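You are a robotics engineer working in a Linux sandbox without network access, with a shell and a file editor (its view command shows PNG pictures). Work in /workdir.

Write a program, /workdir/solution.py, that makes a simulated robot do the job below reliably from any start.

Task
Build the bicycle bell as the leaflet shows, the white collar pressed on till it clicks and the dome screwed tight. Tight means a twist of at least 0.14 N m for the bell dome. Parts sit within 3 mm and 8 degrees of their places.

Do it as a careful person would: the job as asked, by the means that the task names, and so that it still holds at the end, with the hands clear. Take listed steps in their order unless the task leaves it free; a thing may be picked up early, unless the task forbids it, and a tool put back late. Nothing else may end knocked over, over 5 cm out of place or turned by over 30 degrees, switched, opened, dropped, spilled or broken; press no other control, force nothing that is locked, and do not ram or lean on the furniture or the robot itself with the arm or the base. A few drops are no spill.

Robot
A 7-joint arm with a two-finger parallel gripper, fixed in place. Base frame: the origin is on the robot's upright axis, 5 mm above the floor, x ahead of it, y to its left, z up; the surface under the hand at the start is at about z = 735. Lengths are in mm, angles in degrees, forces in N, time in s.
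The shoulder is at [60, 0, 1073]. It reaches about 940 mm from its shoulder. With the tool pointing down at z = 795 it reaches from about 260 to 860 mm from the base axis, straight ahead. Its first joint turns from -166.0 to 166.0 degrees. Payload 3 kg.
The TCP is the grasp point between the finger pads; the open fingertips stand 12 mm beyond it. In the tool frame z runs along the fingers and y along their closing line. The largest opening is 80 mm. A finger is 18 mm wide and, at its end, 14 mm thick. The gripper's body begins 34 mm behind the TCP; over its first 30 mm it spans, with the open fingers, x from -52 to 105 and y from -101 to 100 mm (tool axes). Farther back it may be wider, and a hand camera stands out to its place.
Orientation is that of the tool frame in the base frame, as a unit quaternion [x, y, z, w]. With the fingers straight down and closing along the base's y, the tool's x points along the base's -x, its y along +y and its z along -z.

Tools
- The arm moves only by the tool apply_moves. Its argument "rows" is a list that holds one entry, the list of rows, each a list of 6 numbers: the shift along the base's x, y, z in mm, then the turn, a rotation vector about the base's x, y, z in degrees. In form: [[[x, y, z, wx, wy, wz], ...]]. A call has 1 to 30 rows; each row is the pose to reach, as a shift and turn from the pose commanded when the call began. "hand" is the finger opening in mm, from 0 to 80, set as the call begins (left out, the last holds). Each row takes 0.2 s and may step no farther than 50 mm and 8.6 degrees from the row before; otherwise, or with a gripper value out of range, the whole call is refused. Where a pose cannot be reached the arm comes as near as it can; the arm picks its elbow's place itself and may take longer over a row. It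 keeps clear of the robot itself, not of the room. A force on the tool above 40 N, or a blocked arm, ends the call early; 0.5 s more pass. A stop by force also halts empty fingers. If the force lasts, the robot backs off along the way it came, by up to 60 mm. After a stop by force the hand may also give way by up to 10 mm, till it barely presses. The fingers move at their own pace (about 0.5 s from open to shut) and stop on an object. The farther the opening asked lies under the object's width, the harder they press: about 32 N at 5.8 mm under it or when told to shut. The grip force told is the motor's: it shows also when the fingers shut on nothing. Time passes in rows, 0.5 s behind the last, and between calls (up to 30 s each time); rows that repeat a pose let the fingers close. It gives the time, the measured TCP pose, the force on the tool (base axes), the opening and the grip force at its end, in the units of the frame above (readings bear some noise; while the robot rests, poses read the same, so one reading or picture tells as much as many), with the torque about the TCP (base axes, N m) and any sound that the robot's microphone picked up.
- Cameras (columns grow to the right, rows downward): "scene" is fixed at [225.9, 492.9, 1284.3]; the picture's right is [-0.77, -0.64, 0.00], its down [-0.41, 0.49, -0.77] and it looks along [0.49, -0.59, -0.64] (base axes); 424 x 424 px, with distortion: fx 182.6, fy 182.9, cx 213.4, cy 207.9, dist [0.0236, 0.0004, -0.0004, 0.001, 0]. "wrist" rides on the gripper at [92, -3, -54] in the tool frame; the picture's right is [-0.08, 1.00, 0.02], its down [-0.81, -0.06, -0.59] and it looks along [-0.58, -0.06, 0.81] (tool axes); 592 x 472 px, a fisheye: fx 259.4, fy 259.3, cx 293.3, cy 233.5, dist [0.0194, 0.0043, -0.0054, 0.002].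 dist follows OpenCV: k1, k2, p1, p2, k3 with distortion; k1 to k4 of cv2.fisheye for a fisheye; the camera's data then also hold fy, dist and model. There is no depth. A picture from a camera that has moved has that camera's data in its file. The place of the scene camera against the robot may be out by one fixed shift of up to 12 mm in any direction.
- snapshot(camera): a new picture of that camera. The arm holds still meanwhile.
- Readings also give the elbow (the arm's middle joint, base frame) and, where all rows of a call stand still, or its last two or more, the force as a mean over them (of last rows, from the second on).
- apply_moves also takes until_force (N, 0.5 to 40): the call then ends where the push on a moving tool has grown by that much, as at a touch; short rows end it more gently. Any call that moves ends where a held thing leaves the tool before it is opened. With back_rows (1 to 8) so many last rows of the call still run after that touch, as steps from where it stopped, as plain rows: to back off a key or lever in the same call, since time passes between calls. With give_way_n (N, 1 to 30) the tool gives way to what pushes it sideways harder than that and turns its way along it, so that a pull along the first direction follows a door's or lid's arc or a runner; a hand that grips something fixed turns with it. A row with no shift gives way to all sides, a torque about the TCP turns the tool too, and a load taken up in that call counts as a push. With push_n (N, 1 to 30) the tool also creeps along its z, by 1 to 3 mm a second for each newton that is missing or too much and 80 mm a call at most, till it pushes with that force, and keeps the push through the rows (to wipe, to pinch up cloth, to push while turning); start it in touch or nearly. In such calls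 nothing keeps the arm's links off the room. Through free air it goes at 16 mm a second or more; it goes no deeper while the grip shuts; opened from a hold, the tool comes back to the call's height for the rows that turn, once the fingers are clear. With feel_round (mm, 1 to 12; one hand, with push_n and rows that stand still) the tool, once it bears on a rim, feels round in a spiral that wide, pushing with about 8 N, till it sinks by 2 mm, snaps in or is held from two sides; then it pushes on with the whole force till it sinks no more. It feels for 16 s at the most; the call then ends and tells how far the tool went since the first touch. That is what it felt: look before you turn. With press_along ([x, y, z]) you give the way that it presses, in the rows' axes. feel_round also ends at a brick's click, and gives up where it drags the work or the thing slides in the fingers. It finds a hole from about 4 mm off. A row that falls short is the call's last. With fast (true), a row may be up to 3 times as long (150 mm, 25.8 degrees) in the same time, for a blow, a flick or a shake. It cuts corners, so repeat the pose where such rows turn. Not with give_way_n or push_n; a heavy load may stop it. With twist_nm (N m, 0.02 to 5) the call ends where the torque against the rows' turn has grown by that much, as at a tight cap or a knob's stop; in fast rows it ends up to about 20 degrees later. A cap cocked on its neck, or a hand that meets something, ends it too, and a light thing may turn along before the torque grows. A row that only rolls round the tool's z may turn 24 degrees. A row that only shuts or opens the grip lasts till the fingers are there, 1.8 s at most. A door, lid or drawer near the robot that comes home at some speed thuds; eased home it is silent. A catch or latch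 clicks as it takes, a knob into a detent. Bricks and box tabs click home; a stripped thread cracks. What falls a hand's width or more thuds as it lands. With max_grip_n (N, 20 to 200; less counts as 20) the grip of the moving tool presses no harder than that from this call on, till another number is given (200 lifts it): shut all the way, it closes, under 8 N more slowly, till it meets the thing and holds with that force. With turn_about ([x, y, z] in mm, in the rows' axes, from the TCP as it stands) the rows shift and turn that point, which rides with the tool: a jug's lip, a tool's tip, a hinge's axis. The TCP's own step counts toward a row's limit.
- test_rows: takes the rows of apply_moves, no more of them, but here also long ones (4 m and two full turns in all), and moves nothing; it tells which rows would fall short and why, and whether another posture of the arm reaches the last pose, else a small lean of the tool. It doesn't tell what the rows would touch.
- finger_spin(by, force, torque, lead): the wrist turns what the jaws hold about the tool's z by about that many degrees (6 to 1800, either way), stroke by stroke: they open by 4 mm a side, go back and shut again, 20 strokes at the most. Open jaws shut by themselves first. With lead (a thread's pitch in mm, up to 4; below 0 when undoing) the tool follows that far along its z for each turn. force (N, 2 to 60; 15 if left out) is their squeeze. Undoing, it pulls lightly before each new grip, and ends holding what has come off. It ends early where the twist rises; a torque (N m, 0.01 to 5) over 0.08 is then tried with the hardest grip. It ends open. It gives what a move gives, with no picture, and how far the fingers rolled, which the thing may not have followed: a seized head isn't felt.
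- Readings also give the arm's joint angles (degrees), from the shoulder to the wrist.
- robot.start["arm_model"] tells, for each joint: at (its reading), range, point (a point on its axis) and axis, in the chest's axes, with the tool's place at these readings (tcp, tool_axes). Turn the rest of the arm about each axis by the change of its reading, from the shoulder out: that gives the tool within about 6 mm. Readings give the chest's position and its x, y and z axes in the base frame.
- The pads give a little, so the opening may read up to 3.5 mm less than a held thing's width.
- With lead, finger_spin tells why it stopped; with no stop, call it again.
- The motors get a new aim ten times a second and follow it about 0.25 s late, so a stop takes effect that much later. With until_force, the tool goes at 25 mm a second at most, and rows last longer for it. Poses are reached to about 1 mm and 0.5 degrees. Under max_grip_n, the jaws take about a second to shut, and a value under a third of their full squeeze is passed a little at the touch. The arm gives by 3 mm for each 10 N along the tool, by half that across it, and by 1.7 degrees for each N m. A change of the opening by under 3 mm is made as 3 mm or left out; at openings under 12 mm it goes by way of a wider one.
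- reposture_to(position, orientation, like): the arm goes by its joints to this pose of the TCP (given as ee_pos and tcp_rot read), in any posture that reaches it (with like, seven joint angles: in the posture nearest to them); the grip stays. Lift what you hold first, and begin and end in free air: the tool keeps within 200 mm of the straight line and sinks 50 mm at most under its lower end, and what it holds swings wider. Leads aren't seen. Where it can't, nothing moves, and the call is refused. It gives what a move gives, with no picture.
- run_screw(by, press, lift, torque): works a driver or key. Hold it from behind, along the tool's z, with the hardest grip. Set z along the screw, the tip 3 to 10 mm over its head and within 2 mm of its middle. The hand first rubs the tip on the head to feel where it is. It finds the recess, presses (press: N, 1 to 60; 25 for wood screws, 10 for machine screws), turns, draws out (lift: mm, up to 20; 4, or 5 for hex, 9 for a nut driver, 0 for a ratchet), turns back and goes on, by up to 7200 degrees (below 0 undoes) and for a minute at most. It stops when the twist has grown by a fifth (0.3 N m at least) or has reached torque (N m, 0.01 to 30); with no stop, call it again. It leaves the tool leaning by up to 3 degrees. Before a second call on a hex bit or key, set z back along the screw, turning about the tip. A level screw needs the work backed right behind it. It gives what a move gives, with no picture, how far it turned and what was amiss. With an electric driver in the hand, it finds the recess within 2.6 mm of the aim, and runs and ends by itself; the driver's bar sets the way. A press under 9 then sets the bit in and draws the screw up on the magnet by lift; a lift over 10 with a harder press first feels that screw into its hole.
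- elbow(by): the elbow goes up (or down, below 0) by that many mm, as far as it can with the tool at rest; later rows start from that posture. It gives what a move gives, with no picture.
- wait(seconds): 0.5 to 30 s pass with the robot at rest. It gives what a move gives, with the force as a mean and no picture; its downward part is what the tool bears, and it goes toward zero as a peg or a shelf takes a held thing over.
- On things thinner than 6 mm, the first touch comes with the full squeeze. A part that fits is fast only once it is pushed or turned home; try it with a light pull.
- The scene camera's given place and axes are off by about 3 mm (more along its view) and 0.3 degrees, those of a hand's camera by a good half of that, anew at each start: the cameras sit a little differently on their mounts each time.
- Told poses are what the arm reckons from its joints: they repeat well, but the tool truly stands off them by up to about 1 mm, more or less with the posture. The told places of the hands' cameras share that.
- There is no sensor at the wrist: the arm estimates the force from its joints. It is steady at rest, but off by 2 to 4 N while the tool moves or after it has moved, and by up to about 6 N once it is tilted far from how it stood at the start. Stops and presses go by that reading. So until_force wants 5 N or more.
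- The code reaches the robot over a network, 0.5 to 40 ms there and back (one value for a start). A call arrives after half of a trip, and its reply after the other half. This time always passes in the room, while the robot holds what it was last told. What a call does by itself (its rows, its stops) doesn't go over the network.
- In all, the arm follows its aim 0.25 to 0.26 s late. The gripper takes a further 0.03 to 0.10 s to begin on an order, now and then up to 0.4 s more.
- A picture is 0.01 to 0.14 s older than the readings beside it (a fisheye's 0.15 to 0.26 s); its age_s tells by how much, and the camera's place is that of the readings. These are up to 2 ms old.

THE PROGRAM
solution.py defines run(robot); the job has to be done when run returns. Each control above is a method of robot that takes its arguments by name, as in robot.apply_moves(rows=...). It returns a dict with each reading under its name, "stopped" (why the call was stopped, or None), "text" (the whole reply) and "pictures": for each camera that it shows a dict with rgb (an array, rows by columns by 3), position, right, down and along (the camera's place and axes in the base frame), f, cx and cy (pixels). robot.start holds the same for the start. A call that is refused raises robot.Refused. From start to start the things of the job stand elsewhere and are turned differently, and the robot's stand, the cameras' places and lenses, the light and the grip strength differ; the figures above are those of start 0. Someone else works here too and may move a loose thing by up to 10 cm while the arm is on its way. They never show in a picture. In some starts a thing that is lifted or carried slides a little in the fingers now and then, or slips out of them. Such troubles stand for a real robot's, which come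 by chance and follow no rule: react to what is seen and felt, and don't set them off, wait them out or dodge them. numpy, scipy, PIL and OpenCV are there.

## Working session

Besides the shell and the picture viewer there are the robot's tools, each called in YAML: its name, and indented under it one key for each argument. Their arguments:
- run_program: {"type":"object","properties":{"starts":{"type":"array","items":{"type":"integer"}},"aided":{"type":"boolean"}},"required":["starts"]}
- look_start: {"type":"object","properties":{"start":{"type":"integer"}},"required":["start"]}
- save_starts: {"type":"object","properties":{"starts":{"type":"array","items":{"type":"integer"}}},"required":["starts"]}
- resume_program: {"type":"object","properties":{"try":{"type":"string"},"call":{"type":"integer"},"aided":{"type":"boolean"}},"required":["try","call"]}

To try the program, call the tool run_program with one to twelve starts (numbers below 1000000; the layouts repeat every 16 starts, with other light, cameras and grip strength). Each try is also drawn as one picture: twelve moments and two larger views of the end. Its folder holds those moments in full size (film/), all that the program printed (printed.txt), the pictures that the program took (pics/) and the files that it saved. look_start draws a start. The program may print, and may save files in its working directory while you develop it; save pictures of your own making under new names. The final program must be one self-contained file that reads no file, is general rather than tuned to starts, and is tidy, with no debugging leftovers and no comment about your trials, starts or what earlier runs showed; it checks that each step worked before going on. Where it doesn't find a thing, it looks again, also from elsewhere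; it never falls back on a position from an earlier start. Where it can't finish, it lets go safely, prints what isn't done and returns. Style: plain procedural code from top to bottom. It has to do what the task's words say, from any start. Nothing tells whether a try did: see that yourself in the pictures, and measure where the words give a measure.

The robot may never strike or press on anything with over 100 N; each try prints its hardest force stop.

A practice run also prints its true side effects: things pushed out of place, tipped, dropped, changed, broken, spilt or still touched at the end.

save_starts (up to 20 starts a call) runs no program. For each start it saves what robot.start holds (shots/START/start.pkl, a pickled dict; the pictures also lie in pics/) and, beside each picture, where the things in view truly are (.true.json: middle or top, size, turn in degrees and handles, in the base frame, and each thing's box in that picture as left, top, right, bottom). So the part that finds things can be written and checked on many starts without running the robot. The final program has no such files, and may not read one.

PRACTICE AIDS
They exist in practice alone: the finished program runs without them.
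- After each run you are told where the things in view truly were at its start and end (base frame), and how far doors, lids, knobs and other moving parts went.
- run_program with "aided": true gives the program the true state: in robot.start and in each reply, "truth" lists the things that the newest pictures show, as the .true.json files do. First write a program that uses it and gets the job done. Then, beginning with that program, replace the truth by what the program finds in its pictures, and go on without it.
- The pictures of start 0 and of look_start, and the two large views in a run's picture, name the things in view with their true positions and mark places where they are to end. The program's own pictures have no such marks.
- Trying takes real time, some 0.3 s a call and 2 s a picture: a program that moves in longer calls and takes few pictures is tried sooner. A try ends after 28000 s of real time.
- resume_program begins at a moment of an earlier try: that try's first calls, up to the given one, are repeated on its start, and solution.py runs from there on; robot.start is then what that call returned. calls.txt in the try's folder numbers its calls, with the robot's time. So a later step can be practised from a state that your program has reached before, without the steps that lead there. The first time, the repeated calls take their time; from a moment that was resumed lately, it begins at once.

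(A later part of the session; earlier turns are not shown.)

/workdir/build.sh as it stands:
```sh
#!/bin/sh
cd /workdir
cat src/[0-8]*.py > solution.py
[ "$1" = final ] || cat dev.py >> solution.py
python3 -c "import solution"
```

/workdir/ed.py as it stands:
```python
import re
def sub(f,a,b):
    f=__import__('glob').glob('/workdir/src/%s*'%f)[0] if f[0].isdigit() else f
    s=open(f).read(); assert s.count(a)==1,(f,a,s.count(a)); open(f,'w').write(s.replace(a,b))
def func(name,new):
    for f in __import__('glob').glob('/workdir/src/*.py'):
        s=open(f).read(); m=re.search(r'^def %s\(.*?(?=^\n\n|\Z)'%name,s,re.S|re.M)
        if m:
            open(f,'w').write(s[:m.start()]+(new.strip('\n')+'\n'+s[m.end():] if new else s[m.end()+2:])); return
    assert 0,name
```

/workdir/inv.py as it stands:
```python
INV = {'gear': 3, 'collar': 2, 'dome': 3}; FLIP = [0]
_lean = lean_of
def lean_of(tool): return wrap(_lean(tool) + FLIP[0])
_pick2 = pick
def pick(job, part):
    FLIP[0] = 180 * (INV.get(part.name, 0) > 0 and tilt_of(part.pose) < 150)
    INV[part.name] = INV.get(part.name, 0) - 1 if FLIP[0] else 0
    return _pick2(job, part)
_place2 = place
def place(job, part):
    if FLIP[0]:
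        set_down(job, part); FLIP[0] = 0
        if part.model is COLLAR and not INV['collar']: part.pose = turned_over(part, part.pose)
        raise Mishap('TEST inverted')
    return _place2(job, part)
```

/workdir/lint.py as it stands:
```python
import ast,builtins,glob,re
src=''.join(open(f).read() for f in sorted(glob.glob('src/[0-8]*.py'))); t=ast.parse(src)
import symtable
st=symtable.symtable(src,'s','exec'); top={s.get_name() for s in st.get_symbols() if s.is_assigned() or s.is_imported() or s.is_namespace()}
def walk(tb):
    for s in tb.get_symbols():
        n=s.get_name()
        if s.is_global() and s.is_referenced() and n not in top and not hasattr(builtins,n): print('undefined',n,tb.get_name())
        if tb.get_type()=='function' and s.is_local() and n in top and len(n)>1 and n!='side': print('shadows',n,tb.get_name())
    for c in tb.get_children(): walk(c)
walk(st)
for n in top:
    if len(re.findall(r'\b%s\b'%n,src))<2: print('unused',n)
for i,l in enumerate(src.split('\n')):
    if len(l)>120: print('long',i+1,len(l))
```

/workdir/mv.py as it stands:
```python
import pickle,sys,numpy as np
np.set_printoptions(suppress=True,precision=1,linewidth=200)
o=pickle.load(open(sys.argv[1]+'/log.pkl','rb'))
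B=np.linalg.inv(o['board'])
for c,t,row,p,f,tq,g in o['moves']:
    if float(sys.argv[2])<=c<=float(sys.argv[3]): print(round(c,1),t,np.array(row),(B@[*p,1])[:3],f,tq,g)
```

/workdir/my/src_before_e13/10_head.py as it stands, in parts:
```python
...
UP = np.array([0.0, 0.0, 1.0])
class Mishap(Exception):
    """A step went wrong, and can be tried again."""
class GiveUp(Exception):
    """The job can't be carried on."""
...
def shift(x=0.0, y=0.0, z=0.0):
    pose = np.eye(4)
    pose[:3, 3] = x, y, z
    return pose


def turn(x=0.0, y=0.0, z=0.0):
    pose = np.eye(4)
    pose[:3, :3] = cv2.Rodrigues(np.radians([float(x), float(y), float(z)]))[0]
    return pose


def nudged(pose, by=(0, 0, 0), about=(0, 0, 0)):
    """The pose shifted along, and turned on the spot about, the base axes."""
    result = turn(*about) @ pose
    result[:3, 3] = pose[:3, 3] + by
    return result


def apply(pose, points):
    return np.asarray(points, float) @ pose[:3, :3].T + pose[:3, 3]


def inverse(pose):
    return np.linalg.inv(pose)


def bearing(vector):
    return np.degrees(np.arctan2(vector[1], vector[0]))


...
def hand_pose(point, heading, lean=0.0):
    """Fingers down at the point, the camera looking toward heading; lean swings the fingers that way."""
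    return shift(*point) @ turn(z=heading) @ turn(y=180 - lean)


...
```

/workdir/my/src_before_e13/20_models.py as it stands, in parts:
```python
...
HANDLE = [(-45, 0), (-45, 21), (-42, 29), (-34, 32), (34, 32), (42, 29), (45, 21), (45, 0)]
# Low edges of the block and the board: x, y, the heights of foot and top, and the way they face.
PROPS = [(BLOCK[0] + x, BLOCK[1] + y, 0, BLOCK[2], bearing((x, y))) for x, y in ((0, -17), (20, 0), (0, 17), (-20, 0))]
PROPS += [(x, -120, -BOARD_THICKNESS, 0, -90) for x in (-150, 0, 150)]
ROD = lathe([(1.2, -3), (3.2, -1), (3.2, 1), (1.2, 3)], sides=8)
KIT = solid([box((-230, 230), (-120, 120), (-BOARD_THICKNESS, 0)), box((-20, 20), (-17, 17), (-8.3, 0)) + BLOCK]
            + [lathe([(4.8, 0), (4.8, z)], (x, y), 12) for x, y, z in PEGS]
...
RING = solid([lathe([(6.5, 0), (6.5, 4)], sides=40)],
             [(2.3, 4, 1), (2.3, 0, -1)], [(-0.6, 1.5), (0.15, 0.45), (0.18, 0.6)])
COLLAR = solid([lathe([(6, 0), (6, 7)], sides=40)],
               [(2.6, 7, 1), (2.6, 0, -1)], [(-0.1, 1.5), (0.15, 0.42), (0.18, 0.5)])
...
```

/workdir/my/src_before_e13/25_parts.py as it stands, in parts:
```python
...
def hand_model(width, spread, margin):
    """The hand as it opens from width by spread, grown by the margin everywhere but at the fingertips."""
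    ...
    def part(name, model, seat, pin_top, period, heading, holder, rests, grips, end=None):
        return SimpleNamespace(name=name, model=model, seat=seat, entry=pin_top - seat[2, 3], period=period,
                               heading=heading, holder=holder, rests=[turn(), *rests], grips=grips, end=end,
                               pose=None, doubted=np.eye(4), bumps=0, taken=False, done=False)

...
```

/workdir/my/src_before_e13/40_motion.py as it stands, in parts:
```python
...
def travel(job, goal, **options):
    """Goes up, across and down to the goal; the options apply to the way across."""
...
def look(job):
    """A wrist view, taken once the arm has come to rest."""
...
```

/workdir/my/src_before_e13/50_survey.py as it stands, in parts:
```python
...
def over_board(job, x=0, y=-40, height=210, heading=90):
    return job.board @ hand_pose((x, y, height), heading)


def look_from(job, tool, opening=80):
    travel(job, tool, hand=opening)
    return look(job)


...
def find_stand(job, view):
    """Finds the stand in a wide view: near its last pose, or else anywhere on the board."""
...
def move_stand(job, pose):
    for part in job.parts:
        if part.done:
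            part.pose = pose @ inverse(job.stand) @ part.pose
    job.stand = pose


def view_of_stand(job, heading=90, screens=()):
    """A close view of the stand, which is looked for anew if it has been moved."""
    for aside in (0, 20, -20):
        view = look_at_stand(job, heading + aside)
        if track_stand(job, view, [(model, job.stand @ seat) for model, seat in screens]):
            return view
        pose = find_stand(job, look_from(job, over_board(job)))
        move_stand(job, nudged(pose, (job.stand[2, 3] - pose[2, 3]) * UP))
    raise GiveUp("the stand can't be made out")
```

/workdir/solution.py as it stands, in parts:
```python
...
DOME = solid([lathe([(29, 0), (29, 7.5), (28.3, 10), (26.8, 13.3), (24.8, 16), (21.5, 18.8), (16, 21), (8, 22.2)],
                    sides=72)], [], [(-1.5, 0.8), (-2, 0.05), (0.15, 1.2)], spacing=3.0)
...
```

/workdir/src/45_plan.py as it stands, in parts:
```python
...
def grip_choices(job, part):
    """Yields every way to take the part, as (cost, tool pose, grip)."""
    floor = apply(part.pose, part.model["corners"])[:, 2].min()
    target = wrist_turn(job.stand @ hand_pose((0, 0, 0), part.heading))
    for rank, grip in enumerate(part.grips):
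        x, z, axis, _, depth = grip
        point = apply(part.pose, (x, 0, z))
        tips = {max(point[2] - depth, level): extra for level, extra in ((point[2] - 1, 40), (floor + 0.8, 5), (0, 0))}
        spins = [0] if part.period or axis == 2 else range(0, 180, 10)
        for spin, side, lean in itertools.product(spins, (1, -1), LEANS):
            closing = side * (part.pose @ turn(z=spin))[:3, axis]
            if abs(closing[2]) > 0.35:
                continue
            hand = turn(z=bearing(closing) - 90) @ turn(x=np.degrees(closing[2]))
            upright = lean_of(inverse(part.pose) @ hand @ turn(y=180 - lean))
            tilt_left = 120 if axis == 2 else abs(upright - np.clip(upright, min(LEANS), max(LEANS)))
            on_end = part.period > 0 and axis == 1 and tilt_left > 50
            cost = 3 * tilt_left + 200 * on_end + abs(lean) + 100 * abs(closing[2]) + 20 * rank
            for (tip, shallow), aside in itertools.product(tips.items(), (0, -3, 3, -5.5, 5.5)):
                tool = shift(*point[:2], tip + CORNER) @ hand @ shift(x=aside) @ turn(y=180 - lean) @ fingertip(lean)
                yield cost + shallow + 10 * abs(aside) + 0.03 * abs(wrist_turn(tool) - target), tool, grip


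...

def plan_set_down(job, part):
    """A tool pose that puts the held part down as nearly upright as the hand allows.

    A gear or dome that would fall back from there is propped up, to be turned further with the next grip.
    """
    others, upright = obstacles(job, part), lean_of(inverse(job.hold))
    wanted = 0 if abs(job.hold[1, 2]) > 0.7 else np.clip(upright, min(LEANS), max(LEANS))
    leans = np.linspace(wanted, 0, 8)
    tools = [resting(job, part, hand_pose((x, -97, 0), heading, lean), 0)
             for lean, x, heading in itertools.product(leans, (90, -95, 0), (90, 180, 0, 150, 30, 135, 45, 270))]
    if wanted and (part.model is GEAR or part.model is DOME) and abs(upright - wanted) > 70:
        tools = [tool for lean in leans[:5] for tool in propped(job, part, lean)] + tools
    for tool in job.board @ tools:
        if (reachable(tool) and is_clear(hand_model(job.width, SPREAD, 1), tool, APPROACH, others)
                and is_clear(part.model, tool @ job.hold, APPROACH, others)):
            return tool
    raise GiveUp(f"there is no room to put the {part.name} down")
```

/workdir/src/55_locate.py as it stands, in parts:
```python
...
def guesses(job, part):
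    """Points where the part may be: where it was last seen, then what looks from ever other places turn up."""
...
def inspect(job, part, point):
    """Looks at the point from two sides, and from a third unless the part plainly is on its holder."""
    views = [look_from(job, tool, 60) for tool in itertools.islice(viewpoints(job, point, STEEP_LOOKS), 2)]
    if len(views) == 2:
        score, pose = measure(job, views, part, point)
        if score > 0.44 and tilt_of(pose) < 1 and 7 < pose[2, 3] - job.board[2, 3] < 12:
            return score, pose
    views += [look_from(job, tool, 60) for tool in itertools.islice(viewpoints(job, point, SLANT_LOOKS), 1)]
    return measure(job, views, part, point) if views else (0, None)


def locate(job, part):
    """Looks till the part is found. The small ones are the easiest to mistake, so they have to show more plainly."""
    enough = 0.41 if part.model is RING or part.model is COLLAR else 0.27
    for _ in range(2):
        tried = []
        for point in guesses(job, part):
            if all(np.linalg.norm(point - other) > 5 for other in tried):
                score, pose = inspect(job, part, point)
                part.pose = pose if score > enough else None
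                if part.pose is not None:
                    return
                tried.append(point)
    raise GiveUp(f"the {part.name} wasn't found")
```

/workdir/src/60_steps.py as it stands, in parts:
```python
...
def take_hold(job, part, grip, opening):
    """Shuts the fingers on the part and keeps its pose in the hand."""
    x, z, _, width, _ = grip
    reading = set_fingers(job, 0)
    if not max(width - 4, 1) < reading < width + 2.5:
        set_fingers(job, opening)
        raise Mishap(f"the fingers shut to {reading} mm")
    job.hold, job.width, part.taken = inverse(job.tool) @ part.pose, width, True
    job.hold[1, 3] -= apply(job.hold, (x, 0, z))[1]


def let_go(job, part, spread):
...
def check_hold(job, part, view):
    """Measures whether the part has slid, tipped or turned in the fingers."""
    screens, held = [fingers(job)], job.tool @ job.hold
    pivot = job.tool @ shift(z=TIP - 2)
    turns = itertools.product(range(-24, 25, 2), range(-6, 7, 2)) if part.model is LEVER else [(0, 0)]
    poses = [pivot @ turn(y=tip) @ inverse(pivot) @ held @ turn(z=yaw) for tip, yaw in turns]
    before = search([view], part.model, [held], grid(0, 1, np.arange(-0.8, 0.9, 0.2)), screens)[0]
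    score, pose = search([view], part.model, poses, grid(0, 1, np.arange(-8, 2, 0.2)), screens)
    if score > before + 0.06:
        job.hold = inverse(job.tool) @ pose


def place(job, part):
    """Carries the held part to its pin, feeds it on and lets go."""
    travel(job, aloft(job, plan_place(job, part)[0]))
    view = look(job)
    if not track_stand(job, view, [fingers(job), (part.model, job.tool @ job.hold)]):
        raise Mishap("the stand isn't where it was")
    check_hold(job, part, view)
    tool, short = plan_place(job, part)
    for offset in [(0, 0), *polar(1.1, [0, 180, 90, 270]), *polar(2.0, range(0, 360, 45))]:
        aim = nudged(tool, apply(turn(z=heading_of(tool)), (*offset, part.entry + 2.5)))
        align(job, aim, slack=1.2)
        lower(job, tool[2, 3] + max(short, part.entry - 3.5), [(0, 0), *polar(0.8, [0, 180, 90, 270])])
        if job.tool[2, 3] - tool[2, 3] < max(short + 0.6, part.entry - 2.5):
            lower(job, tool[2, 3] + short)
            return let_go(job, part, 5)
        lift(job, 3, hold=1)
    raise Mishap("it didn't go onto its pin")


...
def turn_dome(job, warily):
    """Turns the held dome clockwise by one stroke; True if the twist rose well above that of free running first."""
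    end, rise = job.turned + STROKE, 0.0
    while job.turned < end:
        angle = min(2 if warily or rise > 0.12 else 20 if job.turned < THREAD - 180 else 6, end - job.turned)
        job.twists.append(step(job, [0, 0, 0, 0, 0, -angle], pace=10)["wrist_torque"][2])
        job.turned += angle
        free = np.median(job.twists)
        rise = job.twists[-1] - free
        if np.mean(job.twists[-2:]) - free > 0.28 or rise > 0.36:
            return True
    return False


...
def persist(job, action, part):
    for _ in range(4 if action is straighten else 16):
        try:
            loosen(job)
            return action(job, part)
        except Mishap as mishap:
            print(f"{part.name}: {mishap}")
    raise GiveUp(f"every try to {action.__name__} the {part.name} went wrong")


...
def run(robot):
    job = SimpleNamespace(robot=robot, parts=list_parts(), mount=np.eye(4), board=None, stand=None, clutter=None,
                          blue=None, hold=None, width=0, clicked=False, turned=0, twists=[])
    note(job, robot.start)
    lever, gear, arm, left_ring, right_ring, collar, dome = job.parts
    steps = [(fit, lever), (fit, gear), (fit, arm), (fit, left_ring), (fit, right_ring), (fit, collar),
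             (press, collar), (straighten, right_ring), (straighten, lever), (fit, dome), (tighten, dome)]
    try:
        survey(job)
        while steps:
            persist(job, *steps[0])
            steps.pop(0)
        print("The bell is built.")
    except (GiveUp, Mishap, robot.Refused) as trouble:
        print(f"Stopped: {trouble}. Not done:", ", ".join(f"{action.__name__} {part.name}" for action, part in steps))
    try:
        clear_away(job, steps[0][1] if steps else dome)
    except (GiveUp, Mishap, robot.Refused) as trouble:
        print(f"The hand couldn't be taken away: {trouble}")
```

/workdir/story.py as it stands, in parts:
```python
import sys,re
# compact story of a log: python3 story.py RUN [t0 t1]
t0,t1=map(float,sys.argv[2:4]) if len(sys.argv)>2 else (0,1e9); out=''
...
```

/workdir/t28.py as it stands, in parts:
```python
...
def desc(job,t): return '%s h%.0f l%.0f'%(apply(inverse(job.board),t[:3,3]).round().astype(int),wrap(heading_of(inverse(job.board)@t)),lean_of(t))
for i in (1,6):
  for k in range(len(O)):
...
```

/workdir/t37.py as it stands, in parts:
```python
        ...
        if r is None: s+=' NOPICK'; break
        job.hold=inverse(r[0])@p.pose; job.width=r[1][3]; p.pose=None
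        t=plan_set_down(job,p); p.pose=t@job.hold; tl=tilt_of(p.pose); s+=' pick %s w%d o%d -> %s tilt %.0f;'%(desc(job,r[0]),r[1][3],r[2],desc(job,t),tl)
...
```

```bash
cd /workdir && python3 story.py 031_start17 | grep -vE "ring|arm|lever" | sed 's/ ((0,[0-9,]*),/ o/; s/!it has to be put down and//; s/plan_set_down/sd/' | cut -c1-260
```

```text
134 gear 0.85 [-104,50,9,49,0] #15 [([-104,50,12],9,0)] |pick h39 l-151 o28) |sd [-158,-87,14] head -90 lean 141 [-158,-73,9,-65,67] L1 !TEST inverted
230 gear 0.64 [-157,-73,7,-138,58] #21 [([-157,-76,8],-143,60)] |pick h-90 l-158 o28) |sd [90,-97,14] head 0 lean 135 [76,-97,16,-135,125] L1 !TEST inverted
322 gear 0.87 [86,-97,6,49,180] #27 [([85,-96,3],-146,180)] |pick h79 l29 o24) !it isn't where it was a mo
371 gear 0.04 [87,-110,6,49,180] #33 [([154,-83,3],-145,180)]
405 gear 0.86 [154,-83,6,49,180] #37 [([154,-83,3],-145,180)] |pick h79 l29 o24) L1   |sd [-158,-86,16] head -90 lean -39 [-158,-78,12,-147,112]
500 gear 0.53 [-158,-78,8,49,0] #42 [([-158,-75,9],37,134)] |pick h99 l0 o28) |STOPPED stopped in row 1: the force on the tool passed its limit at 40 N (the  pick gear at [-159,-78,24]
549 gear 0.74 [-160,-82,10,78,153] #48 [([-160,-81,7],41,153)] |pick h-90 l22 o28)   |sd [-158,-85,14] head -90 lean -39 [-158,-79,12,17,93] L1
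633 gear 0.33 [-156,-80,10,-177,90] #54 [([-156,-76,9],-1,90)] |pick h-87 l29 o28) !the fingers shut to 0 mm
719 gear 0.68 [-164,-76,11,-43,125] #60 [([-164,-75,9],21,124)] |pick h-83 l29 o24)   |sd [90,-97,14] head 0 lean -45 [83,-97,14,149,52] L1
844 gear 0.69 [87,-96,9,50,178] #66 [([87,-96,3],63,0)] |pick h-160 l29 o28) L1   |sd [-158,-84,15] head -90 lean -39 [-158,-78,12,148,111] L2
948 gear 0.85 [-157,-85,6,157,176] #72 [([-157,-85,3],-130,180)] |pick None None |plan_drag [-157,-85,18] head 99 lean 0 [ 68  -18.53   0.  ] L0 !it had to be slid into the
1034 gear 0.83 [-109,-98,6,-26,177] #78 [([-109,-97,3],-130,180)] |pick h134 l0 o28)   |sd [-158,-83,17] head 90 lean 29 [-158,-80,11,-66,148]
1116 gear 0.74 [-157,-80,10,-75,152] #84 [([-157,-79,7],-173,150)] |pick h-87 l22 o28)   |sd [-158,-86,14] head -90 lean -39 [-158,-79,14,-10,92] L1
1202 gear 0.36 [-155,-79,10,-178,90] #90 [([-155,-76,9],180,90)] |pick h-88 l22 o28)   |sd [90,-97,14] head 0 lean -45 [81,-97,11,-90,23] L1
1306 gear 0.88 [82,-98,0,49,0] #96 [([81,-98,3],-79,0)] |pick h79 l0 o28)
1603 collar 0.94 [101,50,10,49,0] #122 [([100,50,13],90,0)] |pick h139 l-158 o21) |sd [90,-97,14] head 0 lean 135 [78,-97,9,-90,67] L1 !TEST inverted
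1686 collar 0.00 [83,-95,6,-85,90] #128 [([96,-99,3],-140,180)]
1720 collar 0.90 [97,-100,0,49,0] #132 [([96,-99,3],-140,180)] |pick h169 l-151 o16) L1 |sd [90,-97,14] head 0 lean 135 [76,-97,9,-99,74] L1 !TEST inverted
1824 collar 0.00 [89,-93,7,49,180] #138 [([90,-98,3],125,0)]
1858 collar 0.90 [90,-97,0,49,0] #142 [([90,-98,3],125,0)] |pick h169 l0 o21) L1
2007 dome 0.71 [180,-1,0,49,0] #154 [([179,-2,11],-151,0)] |pick h29 l-151 o67) L1 |sd [-187,-55,33] head -180 lean 135 [-173,-55,29,-127,74] !TEST inverted
2089 dome 0.76 [-208,-60,24,101,68] #160 [([-208,-59,22],180,132)] |pick h152 l135 o67) |sd [90,-97,29] head 90 lean -151 [90,-86,29,-54,142] L1 !TEST inverted
2167 dome 0.21 [90,-106,0,49,0] #166 [([86,-112,11],-110,0)]
2200 dome 0.71 [87,-112,0,49,0] #170 [([86,-112,11],-110,0)] |pick h99 l-151 o67) L1 |sd [-187,-55,33] head -180 lean 135 [-173,-55,29,104,74] !TEST inverted
2276 dome 0.50 [-201,-53,8,49,0] #175 [([-205,-59,20],-149,139)] |pick h119 l0 o67) !it isn't where it was a mo
2317 dome 0.83 [-204,-60,22,-14,56] #181 [([-205,-59,20],-149,139)] |pick h149 l14 o67)   |sd [90,-97,14] head 0 lean -42 [83,-97,5,-170,0] L10
2394 dome 0.81 [79,-100,22,49,180] #187 [([78,-100,11],69,180)] |pick h99 l29 o67)   |sd [-197,-55,32] head -180 lean -45 [-193,-55,31,103,106]
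2476 dome 0.74 [-193,-54,25,-71,156] #193 [([-188,-54,15],153,157)] |pick h-179 l29 o67) [-9.03 -8 ]   |sd [-201,-55,33] head -180 lean -45 [-198,-55,30,-93,82]
2552 dome 0.74 [-190,-56,26,-76,149] #199 [([-184,-57,17],144,149)] |pick h177 l29 o67)   |sd [-203,-55,33] head -180 lean -45 [-200,-55,29,-95,75]
2631 dome 0.75 [-190,-50,26,-82,147] #205 [([-184,-50,17],155,148)] |pick h179 l29 o67)   |sd [-158,-97,34] head -90 lean -39 [-158,-94,29,-2,79]
2711 dome 0.48 [-162,-77,8,49,0] #211 [([-160,-77,17],-110,148)] |pick h119 l0 o67) |STOPPED stopped in row 7: the held thing left the tool; the commanded pose is  place dome at [1,11,88] !it left the fingers
2790 dome 0.71 [10,-61,23,57,177] #219 [([10,-60,11],-81,176)] |pick h107 l29 o67)   |sd [-196,-55,32] head -180 lean -45 [-193,-55,31,105,109]
2864 dome 0.72 [-190,-55,26,-97,150] #225 [([-184,-56,17],-8,150)] |pick h173 l29 o67)   |sd [-158,-96,34] head -90 lean -39 [-158,-93,30,0,82]
2942 dome 0.55 [-159,-87,30,49,180] #231 [([-158,-84,14],90,160)] |pick h119 l29 o67) !the fingers shut to 1 mm
3004 dome 0.67 [-184,-101,20,-114,175] #237 [([-184,-102,11],65,180)] |pick h156 l29 o67)   |sd [-199,-55,32] head -180 lean -45 [-194,-55,31,-90,101]
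3074 dome 0.56 [-166,-47,8,49,0] #242 [([-167,-55,19],89,180)] |pick h119 l0 o67) !it isn't where it was a mo
3116 dome 0.76 [-166,-55,30,49,180] #248 [([-167,-55,19],89,180)] |pick h119 l29 o67)   !fit dome,tighten dome |sd [-197,-55,32] head -180 lean -45 [-193,-55,31,96,106]
```

```bash
cd /workdir && grep -E "STOPPED|resisted|HEARD|tight" runs/031_start20/log.txt | cut -c1-170; t=$(grep STOPPED runs/031_start20/log.txt | awk '{print int($1)}'); python3 mv.py runs/031_start20 $((t-6)) $((t+2)) | cut -c1-150; python3 mv.py runs/031_start20 2800 2865 | grep -E "tighten" | tail -34 | awk '{$2="";$3="";print}' | cut -c1-130
```

```text
1656.5 HEARD snap press collar [-6.4, -0.7, 20.2]
1782.8 STOPPED stopped in row 2: the force on the tool passed its limit at 46 N (the  set_down dome at [-158.0, -81.9, 32.9]
2824.7 resisted 1450 [0.12, 0.13, 0.16, 0.22, 0.29] -0.03
2856.6 resisted 1458 [0.29, 0.18, 0.14, 0.19, 0.68] -0.03
2858.7 PRINT dome: tight at 0.63 N m
1776.4 set_down dome [-0.  -0.  -1.1  0.   0.   0. ] [-158.   -82.    40.7] [0.6, 0.0, -0.5] [0.08, 0.21, 0.05] 56.9
1777.3 set_down dome [-0.  -0.  -1.1  0.   0.   0. ] [-158.   -81.8   39.5] [0.8, -0.5, -0.7] [0.14, 0.3, 0.11] 56.9
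1778.2 set_down dome [-0.  -0.  -1.1  0.   0.   0. ] [-157.8  -82.2   38.3] [0.8, -0.5, -0.9] [0.12, 0.3, 0.09] 56.9
1779.1 set_down dome [-0.  -0.  -1.1  0.   0.   0. ] [-157.9  -81.9   37.2] [0.6, -0.8, -0.2] [0.25, 0.35, 0.18] 56.9
1780.1 set_down dome [-0.  -0.  -1.1  0.   0.   0. ] [-158.   -81.7   36.3] [0.4, -0.8, -0.1] [0.28, 0.32, 0.2] 56.9
1781.0 set_down dome [-0.  -0.  -1.1  0.   0.   0. ] [-158.2  -81.8   35.2] [0.8, -0.3, 0.0] [0.21, 0.28, 0.18] 56.9
1781.9 set_down dome [-0.  -0.  -1.1  0.   0.   0. ] [-158.   -81.8   34.2] [1.0, -0.1, -0.6] [0.21, 0.18, 0.14] 56.9
1782.8 set_down dome [-0.  -0.  -0.7  0.   0.   0. ] [-158.   -82.    32.8] [1.3, -0.2, -0.9] [0.31, 0.23, 0.12] 56.9
1783.8 set_down dome [0. 0. 0. 0. 0. 0.] [-158.   -81.9   32.9] [0.4, 0.8, -0.8] [0.13, 0.06, -0.13] 66.6
2808.4   [-0. -0. -0. -0. 0. 99.7] [-0.3 11.1 81.5] [0.1, 0.7, -0.4] [-0.03, 0.09, -0.13] 67.0
2809.9   [ 0.4 0. 0.1 -0.1 -0.2 0.2] [ 0.1 11.6 81.8] [0.1, 0.7, -1.0] [-0.02, 0.07, -0.05] 67.0
2811.3   [-0.1 0.3 -0.2 0.2 0. -0. ] [-1.5 11.6 81.7] [-0.4, -0.3, -1.5] [0.04, 0.01, 0.04] 67.0
2812.6   [-0.1 -0.9 -0.1 0.2 0. -0. ] [ 0.1 11.4 81.7] [0.7, -0.2, -0.6] [-0.01, 0.18, 0.01] 67.0
2813.9   [ 0.1 0.3 -0.1 -0.4 0.1 -0. ] [ 0. 11.4 81.7] [1.1, -1.1, -1.2] [0.09, 0.15, 0.03] 67.0
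2816.1   [0. 0. 0. 0. 0. 0.] [-0.3 11.4 81.7] [0.9, -1.9, -1.0] [0.2, 0.15, -0.02] 56.9
2816.8   [ 0. 0. -1.2 0. 0. 0. ] [-0.3 11.4 81.7] [-0.5, -2.0, 3.1] [0.19, 0.18, -0.03] 56.9
2817.5   [ 0. 0. 0. 0. 0. -6.] [-0.4 11.4 81.7] [-1.7, -1.2, 2.6] [0.07, 0.06, -0.06] 56.9
2818.2   [ 0. 0. 0. 0. 0. -6.] [-0.4 11.4 81.7] [-0.3, 0.5, 1.7] [-0.08, 0.17, -0.1] 56.9
2818.9   [ 0. 0. 0. 0. 0. -6.] [-0.4 11.4 81.7] [-0.7, -0.7, 2.5] [0.05, 0.03, -0.04] 56.9
2819.7   [ 0. 0. 0. 0. 0. -6.] [-0.4 11.5 81.7] [-0.8, -1.6, 2.6] [0.04, 0.17, -0.01] 56.9
2820.4   [ 0. 0. 0. 0. 0. -6.] [-0.4 11.5 81.7] [-0.6, -2.7, 3.0] [0.26, 0.17, -0.01] 56.9
2821.1   [ 0. 0. 0. 0. 0. -6.] [-0.4 11.6 81.7] [-1.1, -0.8, 2.2] [0.04, 0.04, 0.06] 56.9
2821.8   [ 0. 0. 0. 0. 0. -6.] [-0.4 11.6 81.6] [-2.0, -0.8, 3.7] [0.08, -0.01, 0.12] 56.9
2822.6   [ 0. 0. 0. 0. 0. -2.] [-0.4 11.6 81.6] [-2.0, -1.5, 3.7] [0.12, 0.05, 0.13] 56.9
2823.3   [ 0. 0. 0. 0. 0. -2.] [-0.4 11.6 81.6] [-2.6, -0.9, 2.2] [0.19, 0.07, 0.16] 56.9
2824.0   [ 0. 0. 0. 0. 0. -2.] [-0.4 11.6 81.6] [-3.4, -0.9, 2.3] [0.2, -0.08, 0.22] 56.9
2824.7   [ 0. 0. 0. 0. 0. -2.] [-0.4 11.6 81.6] [-2.6, -0.4, 1.6] [0.12, -0.1, 0.29] 56.9
2825.5   [0. 0. 1. 0. 0. 0.] [-0.4 11.7 81.6] [-1.6, -0.6, 0.4] [0.14, -0.08, 0.3] 56.9
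2826.8   [0. 0. 0. 0. 0. 0.] [-0.4 11.6 80.7] [0.1, -0.8, -1.1] [0.1, -0.06, 0.07] 67.0
2843.9   [-10.2 16.5 -10.6 0.5 0.2 69.1] [ -0.7 11.8 116.4] [0.3, -2.0, -1.1] [0.23, 0.06, 0.0] 67.0
2845.4   [ -0. -0.8 -35. -0.1 -0.4 -0.2] [ 0.9 12.4 81.3] [0.2, -0.8, -1.3] [0.16, 0.15, -0.06] 67.0
2846.9   [-0.6 0.8 0.1 0.1 0. 0.2] [-0.4 11.4 81.4] [0.8, -0.4, -1.5] [0.25, 0.12, -0.16] 67.0
2848.2   [ 0.3 -0.4 -0. 0.1 0. 0.1] [ 0.4 12. 81.3] [0.4, -0.1, -1.0] [0.12, 0.17, -0.18] 67.0
2849.6   [-0.2 0.3 0.1 0.1 0. 0.1] [-0.6 11.5 81.5] [0.6, -0.7, -0.4] [0.14, 0.08, -0.06] 67.0
2850.9   [ 0.2 -0.5 -0.1 0.1 0.1 -0.2] [ 0.4 11.9 81.4] [-0.1, -0.1, -1.1] [0.04, 0.06, -0.07] 67.0
2853.0   [0. 0. 0. 0. 0. 0.] [ 0. 11.8 81.2] [-0.2, -1.7, -1.0] [0.26, 0.02, -0.11] 56.9
2853.7   [ 0. 0. -1.2 0. 0. 0. ] [ 0. 11.8 81.2] [-0.6, -1.7, 1.1] [0.25, 0.05, -0.1] 56.9
2854.4   [ 0. 0. 0. 0. 0. -2.] [ 0. 11.8 81.2] [0.0, -0.9, 1.4] [0.14, 0.04, 0.18] 56.9
2855.2   [ 0. 0. 0. 0. 0. -2.] [-0.1 11.8 81.2] [1.6, -1.3, 1.5] [0.12, 0.15, 0.14] 56.9
2855.9   [ 0. 0. 0. 0. 0. -2.] [-0.1 11.8 81.2] [0.9, -1.4, 1.7] [0.14, 0.12, 0.19] 56.9
2856.6   [ 0. 0. 0. 0. 0. -2.] [-0.1 11.9 81.3] [0.8, -2.6, 2.0] [0.17, -0.04, 0.68] 56.9
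2857.3   [0. 0. 1. 0. 0. 0.] [-0.1 11.9 81.3] [0.7, -2.4, -0.1] [0.17, -0.05, 0.65] 56.9
2858.7   [0. 0. 0. 0. 0. 0.] [-0.1 11.9 81.3] [0.0, -1.2, -1.9] [0.25, 0.0, 0.02] 67.0
```

```bash
cd /workdir && cp -r src my/src_before_e14 && cat > e14.py <<'E'
from ed import *
sub('20',"# Low edges of the block and the board:","# Edges of the block, the board and its handles:")
sub('20','''for x in (-150, 0, 150)]
''','''for x in (-150, 0, 150)]
PROPS += [(x, y, 0, 35, bearing((-x, 0))) for x in (219, -219) for y in (0, -12, 12)]
''')
func('propped','''
def propped(job, lean):
    """Yields tool poses, in the board's axes, that stand the held part against an edge about half as high as it."""
    for x, y, foot, top, outward in PROPS:
        tool = resting(job, hand_pose((0, 0, 0), 180 * (lean > 0), lean), foot)
        points = apply(tool, job.load)
        if 0.35 < (top - foot) / job.width < 0.7:
            for gap in (1, 2, 3, 4):
                yield shift(x, y) @ turn(z=outward) @ shift(x=gap - points[points[:, 2] < top, 0].min()) @ tool
''')
func('resting','''
def resting(job, tool, level):
    """The tool pose moved up or down till the held part or a finger is just above the level."""
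    points = np.vstack([job.load, hand_model(job.width, 0, 1)["corners"]])
    return nudged(tool, (level + 0.8 - apply(tool, points)[:, 2].min()) * UP)
''')
sub('45','resting(job, part, hand_pose((x, -97','resting(job, hand_pose((x, -97')
sub('45','propped(job, part, lean)]','propped(job, lean)]')
sub('60','''    job.hold[1, 3] -= apply(job.hold, (x, 0, z))[1]
''','''    job.hold[1, 3] -= apply(job.hold, (x, 0, z))[1]
    job.load = apply(job.hold, part.model["corners"])
''')
sub('60','''        job.hold = inverse(job.tool) @ pose
''','''        job.hold = inverse(job.tool) @ pose
        job.load = apply(job.hold, part.model["corners"])
''')
sub('60','hold=None, width=0','hold=None, load=None, width=0')
sub('40','''["corners"])[:, 2].min()
''','''["corners"])[:, 2].min()
    if job.hold is not None:
        lowest = min(lowest, apply(tool, job.load)[:, 2].min() + 6)
''')
sub('55','''    if len(views) == 2:
''','''    if len(views) == 2 and not part.taken:
''')
sub('55','plainly is on its holder','plainly still is on its holder')
sub('60','else 16)','else 24)')
sub('60','angle = min(2 if warily or rise > 0.12 else','angle = min(1.2 if warily or rise > 0.12 else')
E
python3 e14.py && ./build.sh && python3 lint.py; sed -i 's/job.width=r\[1\]\[3\];/job.width=r[1][3]; job.load=apply(job.hold,p.model["corners"]);/' t28.py t37.py; sed -i 's/for i in (1,6)/for i in (6,)/' t28.py;  OMP_NUM_THREADS=1 python3 t28.py | cut -c1-200
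```

```text
unused run
dome 0: pick l29 -> [191   0  32] h-180 l-45 tilt 106; pick l29 -> [ 90 -97  23] h0 l-45 tilt 32;
dome 1: pick l29 -> [191   0  32] h-180 l-45 tilt 106; pick l22 -> [ 90 -97  27] h0 l-45 tilt 40;
dome 2: pick l29 -> [191   0  32] h-180 l-45 tilt 106; pick l29 -> [ 90 -97  23] h0 l-45 tilt 32;
dome 3: pick l29 -> [191   0  32] h-180 l-45 tilt 106; pick l29 -> [-95 -97  23] h-180 l-45 tilt 32;
dome 4: pick l29 -> [191   0  32] h-180 l-45 tilt 106; pick l29 -> [ 90 -97  23] h0 l-45 tilt 32;
dome 5: pick l29 -> [191   0  32] h-180 l-45 tilt 106; pick l29 -> [ 90 -97  23] h0 l-45 tilt 32;
dome 6: pick l29 -> [191   0  32] h-180 l-45 tilt 106; pick l29 -> [ 90 -97  23] h0 l-45 tilt 32;
dome 7: pick l29 -> [191   0  32] h-180 l-45 tilt 106; pick l29 -> [ 90 -97  23] h0 l-45 tilt 32;
dome 8: pick l29 -> [191   0  32] h-180 l-45 tilt 106; pick l29 -> [ 90 -97  23] h0 l-45 tilt 32;
dome 9: pick l29 -> [191   0  32] h-180 l-45 tilt 106; pick l29 -> [ 90 -97  23] h0 l-45 tilt 32;
dome 10: pick l29 -> [191   0  32] h-180 l-45 tilt 106; pick l29 -> [ 90 -97  23] h0 l-45 tilt 32;
dome 11: pick l29 -> [191   0  32] h-180 l-45 tilt 106; pick l29 -> [ 90 -97  23] h0 l-45 tilt 32;
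dome 12: pick l29 -> [191   0  32] h-180 l-45 tilt 106; pick l29 -> [ 90 -97  23] h0 l-45 tilt 32;
dome 13: pick l29 -> [191   0  32] h-180 l-45 tilt 106; pick l29 -> [ 90 -97  23] h0 l-45 tilt 32;
```

```bash
cd /workdir && ./build.sh && cat inv.py >> solution.py && cat >> solution.py <<'E'
_persist3 = persist
def persist(job, action, part):
    if action is fit and part.model is DOME: _persist3(job, action, part)
E
```

```text
(no output)
```

run_program:
  starts: [17,22,26]
  aided: true

```text
start 17: the program ran to its end; ended at 594 s after 365 calls; force stops 1, the hardest at 40 N; side effects: none; picture: runs/032_start17/film.png
truly, at the start (base frame, mm): thumb lever middle [443.0, 538.0, 775.0], turned 171.0 degrees; gear wheel middle [560.0, 553.0, 773.0], turned -40.0 degrees; striker arm middle [519.0, 601.0, 778.0], turned 146.0 degrees; bell dome middle [708.0, 306.0, 772.0], turned 160.0 degrees
truly, at the end (base frame, mm): thumb lever middle [443.0, 538.0, 775.0], turned 171.0 degrees; gear wheel middle [560.0, 553.0, 773.0], turned -40.0 degrees; striker arm middle [519.0, 601.0, 778.0], turned 146.0 degrees; striker ring middle [621.0, 325.0, 773.0], turned -31.0 degrees; striker ring middle [658.0, 282.0, 773.0], turned -57.0 degrees; retaining collar middle [695.0, 399.0, 774.0], turned 41.0 degrees; bell dome middle [599.0, 448.0, 842.0], turned -21.0 degrees; bell stand middle [599.0, 448.0, 804.0], turned -49.0 degrees; bell kit board middle [592.0, 441.0, 773.0], turned -49.0 degrees; bell leaflet middle [764.0, 607.0, 882.0], turned -48.0 degrees
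dome: the fingers met something on the way down
dome: stopped in row 2: the force on the tool passed its limit at 40 N (the readings are from after the stop); the commanded pose is now the measured one
dome: it isn't where it was a moment ago
dome: it isn't where it was a moment ago
dome: it has to be put down and taken another way
dome: it has to be put down and taken another way
dome: it isn't where it was a moment ago
The bell is built.

start 22: the program ran to its end; ended at 427 s after 249 calls; force stops 0; side effects: none; picture: runs/032_start22/film.png
truly, at the start (base frame, mm): thumb lever middle [574.0, 458.0, 765.0], turned 116.0 degrees; gear wheel middle [704.0, 436.0, 763.0], turned 103.0 degrees; striker arm middle [692.0, 497.0, 768.0], turned -178.0 degrees; bell dome middle [805.0, 139.0, 762.0], turned -148.0 degrees
truly, at the end (base frame, mm): thumb lever middle [574.0, 458.0, 765.0], turned 116.0 degrees; gear wheel middle [704.0, 436.0, 763.0], turned 103.0 degrees; striker arm middle [692.0, 497.0, 768.0], turned -178.0 degrees; striker ring middle [644.0, 207.0, 763.0], turned 90.0 degrees; striker ring middle [655.0, 152.0, 763.0], turned 83.0 degrees; retaining collar middle [745.0, 235.0, 764.0], turned 12.0 degrees; bell dome middle [686.0, 325.0, 832.0], turned 178.0 degrees; bell stand middle [686.0, 325.0, 794.0], turned -78.0 degrees; bell kit board middle [676.0, 323.0, 762.0], turned -78.0 degrees; bell leaflet middle [900.0, 413.0, 871.0], turned -79.0 degrees
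dome: TEST inverted
dome: it isn't where it was a moment ago
dome: it has to be put down and taken another way
dome: it has to be put down and taken another way
dome: it left the fingers
The bell is built.

start 26: the program ran to its end; ended at 544 s after 327 calls; force stops 0; side effects: none; picture: runs/032_start26/film.png
truly, at the start (base frame, mm): thumb lever middle [732.0, 195.0, 773.0], turned 85.0 degrees; gear wheel middle [813.0, 140.0, 771.0], turned 66.0 degrees; striker arm middle [827.0, 201.0, 776.0], turned 27.0 degrees; bell dome middle [767.0, -113.0, 770.0], turned 138.0 degrees; folded blue t-shirt middle [570.0, -393.0, 799.0], turned -102.0 degrees; bell stand middle [751.0, 46.0, 802.0], turned -103.0 degrees
truly, at the end (base frame, mm): thumb lever middle [732.0, 195.0, 773.0], turned 85.0 degrees; gear wheel middle [813.0, 140.0, 771.0], turned 66.0 degrees; striker arm middle [827.0, 201.0, 776.0], turned 27.0 degrees; striker ring middle [664.0, -44.0, 771.0], turned -119.0 degrees; striker ring middle [652.0, -99.0, 771.0], turned -83.0 degrees; retaining collar middle [768.0, -60.0, 773.0], turned -13.0 degrees; bell dome middle [751.0, 46.0, 840.0], turned -180.0 degrees; bell stand middle [751.0, 46.0, 802.0], turned -102.0 degrees; bell kit board middle [741.0, 48.0, 771.0], turned -103.0 degrees; bell leaflet middle [970.0, -3.0, 880.0], turned -103.0 degrees
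dome: TEST inverted
dome: it isn't where it was a moment ago
dome: it has to be put down and taken another way
dome: it has to be put down and taken another way
dome: it isn't where it was a moment ago
The bell is built.
```

```bash
cd /workdir && for s in 17 22 26; do python3 story.py 032_start$s | sed 's/ ((0,[0-9,]*),/ o/; s/!it has to be put down and//; s/plan_set_down/sd/' | cut -c1-230; done
```

```text
64 dome 0.71 [179,-1,0,49,0] #10 [([178,-1,11],-151,0)] |pick h39 l-151 o67) L25 !the fingers met something 
116 dome 0.72 [179,-1,0,49,0] #14 [([178,-1,11],-151,0)] |pick h39 l-151 o67) L1 |sd [202,0,33] head -180 lean 135 [217,0,29,-146,74] |STOPPED stopped in row 2: the force on the tool passed its limit at 40 N (the  set_down dome at
222 dome 0.45 [185,11,0,49,0] #20 [([186,-1,11],-178,180)] |pick h29 l-158 o67) !it isn't where it was a mo
273 dome 0.76 [186,0,22,49,180] #26 [([186,-1,11],-178,180)] |pick h169 l29 o67) !it isn't where it was a mo
322 dome 0.79 [186,0,22,49,180] #32 [([186,-1,11],-178,180)] |pick h19 l29 o67)   |sd [190,0,32] head -180 lean -45 [194,0,31,-115,106]
399 dome 0.65 [195,0,30,-89,108] #38 [([206,0,26],-43,109)] |pick h-179 l29 o67)   |sd [90,-97,24] head 0 lean -45 [84,-97,17,90,34]
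486 dome 0.31 [87,-92,0,49,0] #44 [([89,-96,11],23,0)] |pick h99 l0 o67) !it isn't where it was a mo
534 dome 0.73 [89,-96,0,49,0] #50 [([89,-96,11],23,0)] |pick h99 l0 o67) !PRINT The bell is built.

72 dome 0.69 [205,89,0,78,0] #10 [([206,88,10],-70,0)] |pick h78 l-151 o67) L1 |sd [202,0,33] head -180 lean 135 [216,0,29,-180,74] !TEST inverted
152 dome 0.14 [179,2,22,78,180] #16 [([166,-3,10],144,180)]
184 dome 0.83 [165,-2,22,78,180] #20 [([166,-3,10],144,180)] |pick h48 l29 o67) !it isn't where it was a mo
233 dome 0.85 [165,-2,22,78,180] #26 [([166,-3,10],144,180)] |pick h48 l29 o67)   |sd [191,0,32] head -180 lean -45 [194,0,31,-116,106]
309 dome 0.72 [195,0,29,104,105] #32 [([206,0,25],-89,106)] |pick h-180 l29 o67)   |sd [90,-97,22] head 0 lean -45 [84,-97,16,-126,31] |STOPPED stopped in row 6: the held thing left the tool; the commanded pose is  set_down dome a
371 dome 0.77 [149,0,0,78,0] #39 [([150,-1,10],-90,0)] |pick h118 l0 o67) !PRINT The bell is built.

66 dome 0.68 [152,60,0,102,0] #10 [([152,60,10],-119,0)] |pick h163 l-151 o67) L0 |sd [203,0,33] head -180 lean 135 [217,0,29,99,74] !TEST inverted
182 dome 0.76 [187,1,22,102,180] #16 [([188,1,10],-74,180)] |pick h23 l29 o67) !it isn't where it was a mo
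239 dome 0.69 [187,1,22,102,180] #22 [([188,1,10],-74,180)] |pick h23 l29 o67)   |sd [191,0,32] head -180 lean -45 [194,0,31,-92,106]
354 dome 0.62 [196,0,29,12,106] #28 [([206,0,26],89,107)] |pick h-179 l29 o67)   |sd [90,-97,23] head 0 lean -45 [84,-97,16,0,32]
440 dome 0.31 [86,-95,0,102,0] #34 [([91,-96,10],-78,0)] |pick h103 l0 o67) !it isn't where it was a mo
490 dome 0.69 [91,-96,0,102,0] #40 [([91,-96,10],-78,0)] |pick h103 l0 o67) !PRINT The bell is built.
```

```bash
cd /workdir && t=$(grep -m1 "lower left" runs/032_start17/log.txt | awk '{print int($1)}'); python3 mv.py runs/032_start17 $((t-14)) $((t+1)) | cut -c1-150
```

```text
80.4 pick dome [-0.3 -1.   0.  -0.   0.1 -0.2] [179.   -1.1  50.1] [0.7, 0.8, -0.7] [0.14, 0.09, 0.15] 67.0
81.7 pick dome [-0.3  0.2  0.  -0.  -0.  -0.2] [178.9  -1.1  50.1] [0.0, 0.1, -0.9] [0.14, 0.09, 0.29] 67.0
82.7 pick dome [-0.  -0.  -1.1  0.   0.   0. ] [178.8  -1.   49.1] [-0.2, 0.0, -0.8] [0.24, 0.09, 0.32] 67.0
83.5 pick dome [-0.  -0.  -1.1  0.   0.   0. ] [178.9  -0.9  48.2] [-0.9, 0.3, -0.8] [0.08, -0.02, 0.31] 67.0
84.5 pick dome [-0.  -0.  -1.1  0.   0.   0. ] [178.6  -1.2  45.9] [-0.6, 0.2, -1.8] [0.17, -0.07, 0.25] 67.0
85.4 pick dome [-0.  -0.  -1.1  0.   0.   0. ] [178.7  -1.2  44.8] [-1.0, 0.0, -0.9] [0.09, -0.02, 0.35] 67.0
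86.3 pick dome [-0.  -0.  -1.1  0.   0.   0. ] [178.9  -1.4  43.9] [-1.0, 0.4, -0.9] [0.07, -0.07, 0.45] 67.0
87.2 pick dome [-0.  -0.  -1.1  0.   0.   0. ] [179.   -1.1  42.9] [-0.7, -0.2, -0.6] [0.1, -0.16, 0.39] 67.0
88.1 pick dome [-0.  -0.  -1.1  0.   0.   0. ] [178.8  -1.1  41.9] [-1.2, -0.1, 0.0] [-0.1, -0.24, 0.27] 67.0
89.0 pick dome [-0.  -0.  -1.1  0.   0.   0. ] [178.9  -0.9  40.8] [-0.4, -0.4, 0.2] [-0.03, -0.16, 0.26] 67.0
89.9 pick dome [-0.  -0.  -1.1  0.   0.   0. ] [178.9  -1.   40. ] [-0.8, -0.6, 0.5] [0.06, -0.2, 0.36] 67.0
90.8 pick dome [-0.  -0.  -1.1  0.   0.   0. ] [178.7  -1.   39. ] [-1.2, -0.2, 1.5] [-0.06, -0.07, 0.4] 67.0
91.7 pick dome [-0.  -0.  -1.1  0.   0.   0. ] [178.5  -1.   38.8] [-1.1, -0.5, 3.1] [-0.11, -0.11, 0.44] 67.0
92.6 pick dome [-0.  -0.  -1.1  0.   0.   0. ] [178.4  -1.   38.6] [-1.5, -0.1, 4.9] [-0.22, -0.11, 0.4] 67.0
93.5 pick dome [-0.  -0.  -1.1  0.   0.   0. ] [178.4  -1.1  38.7] [-2.0, 0.1, 6.5] [-0.32, -0.11, 0.37] 67.0
94.4 pick dome [0.  0.  2.4 0.  0.  0. ] [178.3  -1.3  38.7] [-1.8, 0.0, 4.1] [-0.17, -0.14, 0.41] 67.0
```

```bash
cd /workdir && cat > e15.py <<'E'
from ed import *
sub('45','(level + 0.8 - apply','(level + 1.4 - apply')
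func('locate','''
def locate(job, part):
    """Looks till the part is found; in a second round it need not show so plainly."""
    plain = 0.5 if part.model is DOME else 0.43 if part.model is RING or part.model is COLLAR else 0.28
    for enough in (plain, 0.75 * plain):
        tried = []
        for point in guesses(job, part):
            if all(np.linalg.norm(point - other) > 5 for other in tried):
                score, pose = inspect(job, part, point)
                part.pose = pose if score > enough else None
                if part.pose is not None:
                    return
                tried.append(point)
    raise GiveUp(f"the {part.name} wasn't found")
''')
sub('50','''        pose = find_stand(job, look_from(job, over_board(job)))
        move_stand(job, nudged(pose, (job.stand[2, 3] - pose[2, 3]) * UP))
''','''        find_stand_anew(job)
''')
sub('50','''def view_of_stand(''','''def find_stand_anew(job):
    travel(job, over_board(job))
    pose = find_stand(job, look(job))
    move_stand(job, nudged(pose, (job.stand[2, 3] - pose[2, 3]) * UP))


def view_of_stand(''')
sub('60','''        raise Mishap("the stand isn't where it was")''','''        find_stand_anew(job)
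        raise Mishap("the stand isn't where it was")''')
E
python3 e15.py && ./build.sh && python3 lint.py
```

```text
unused run
```

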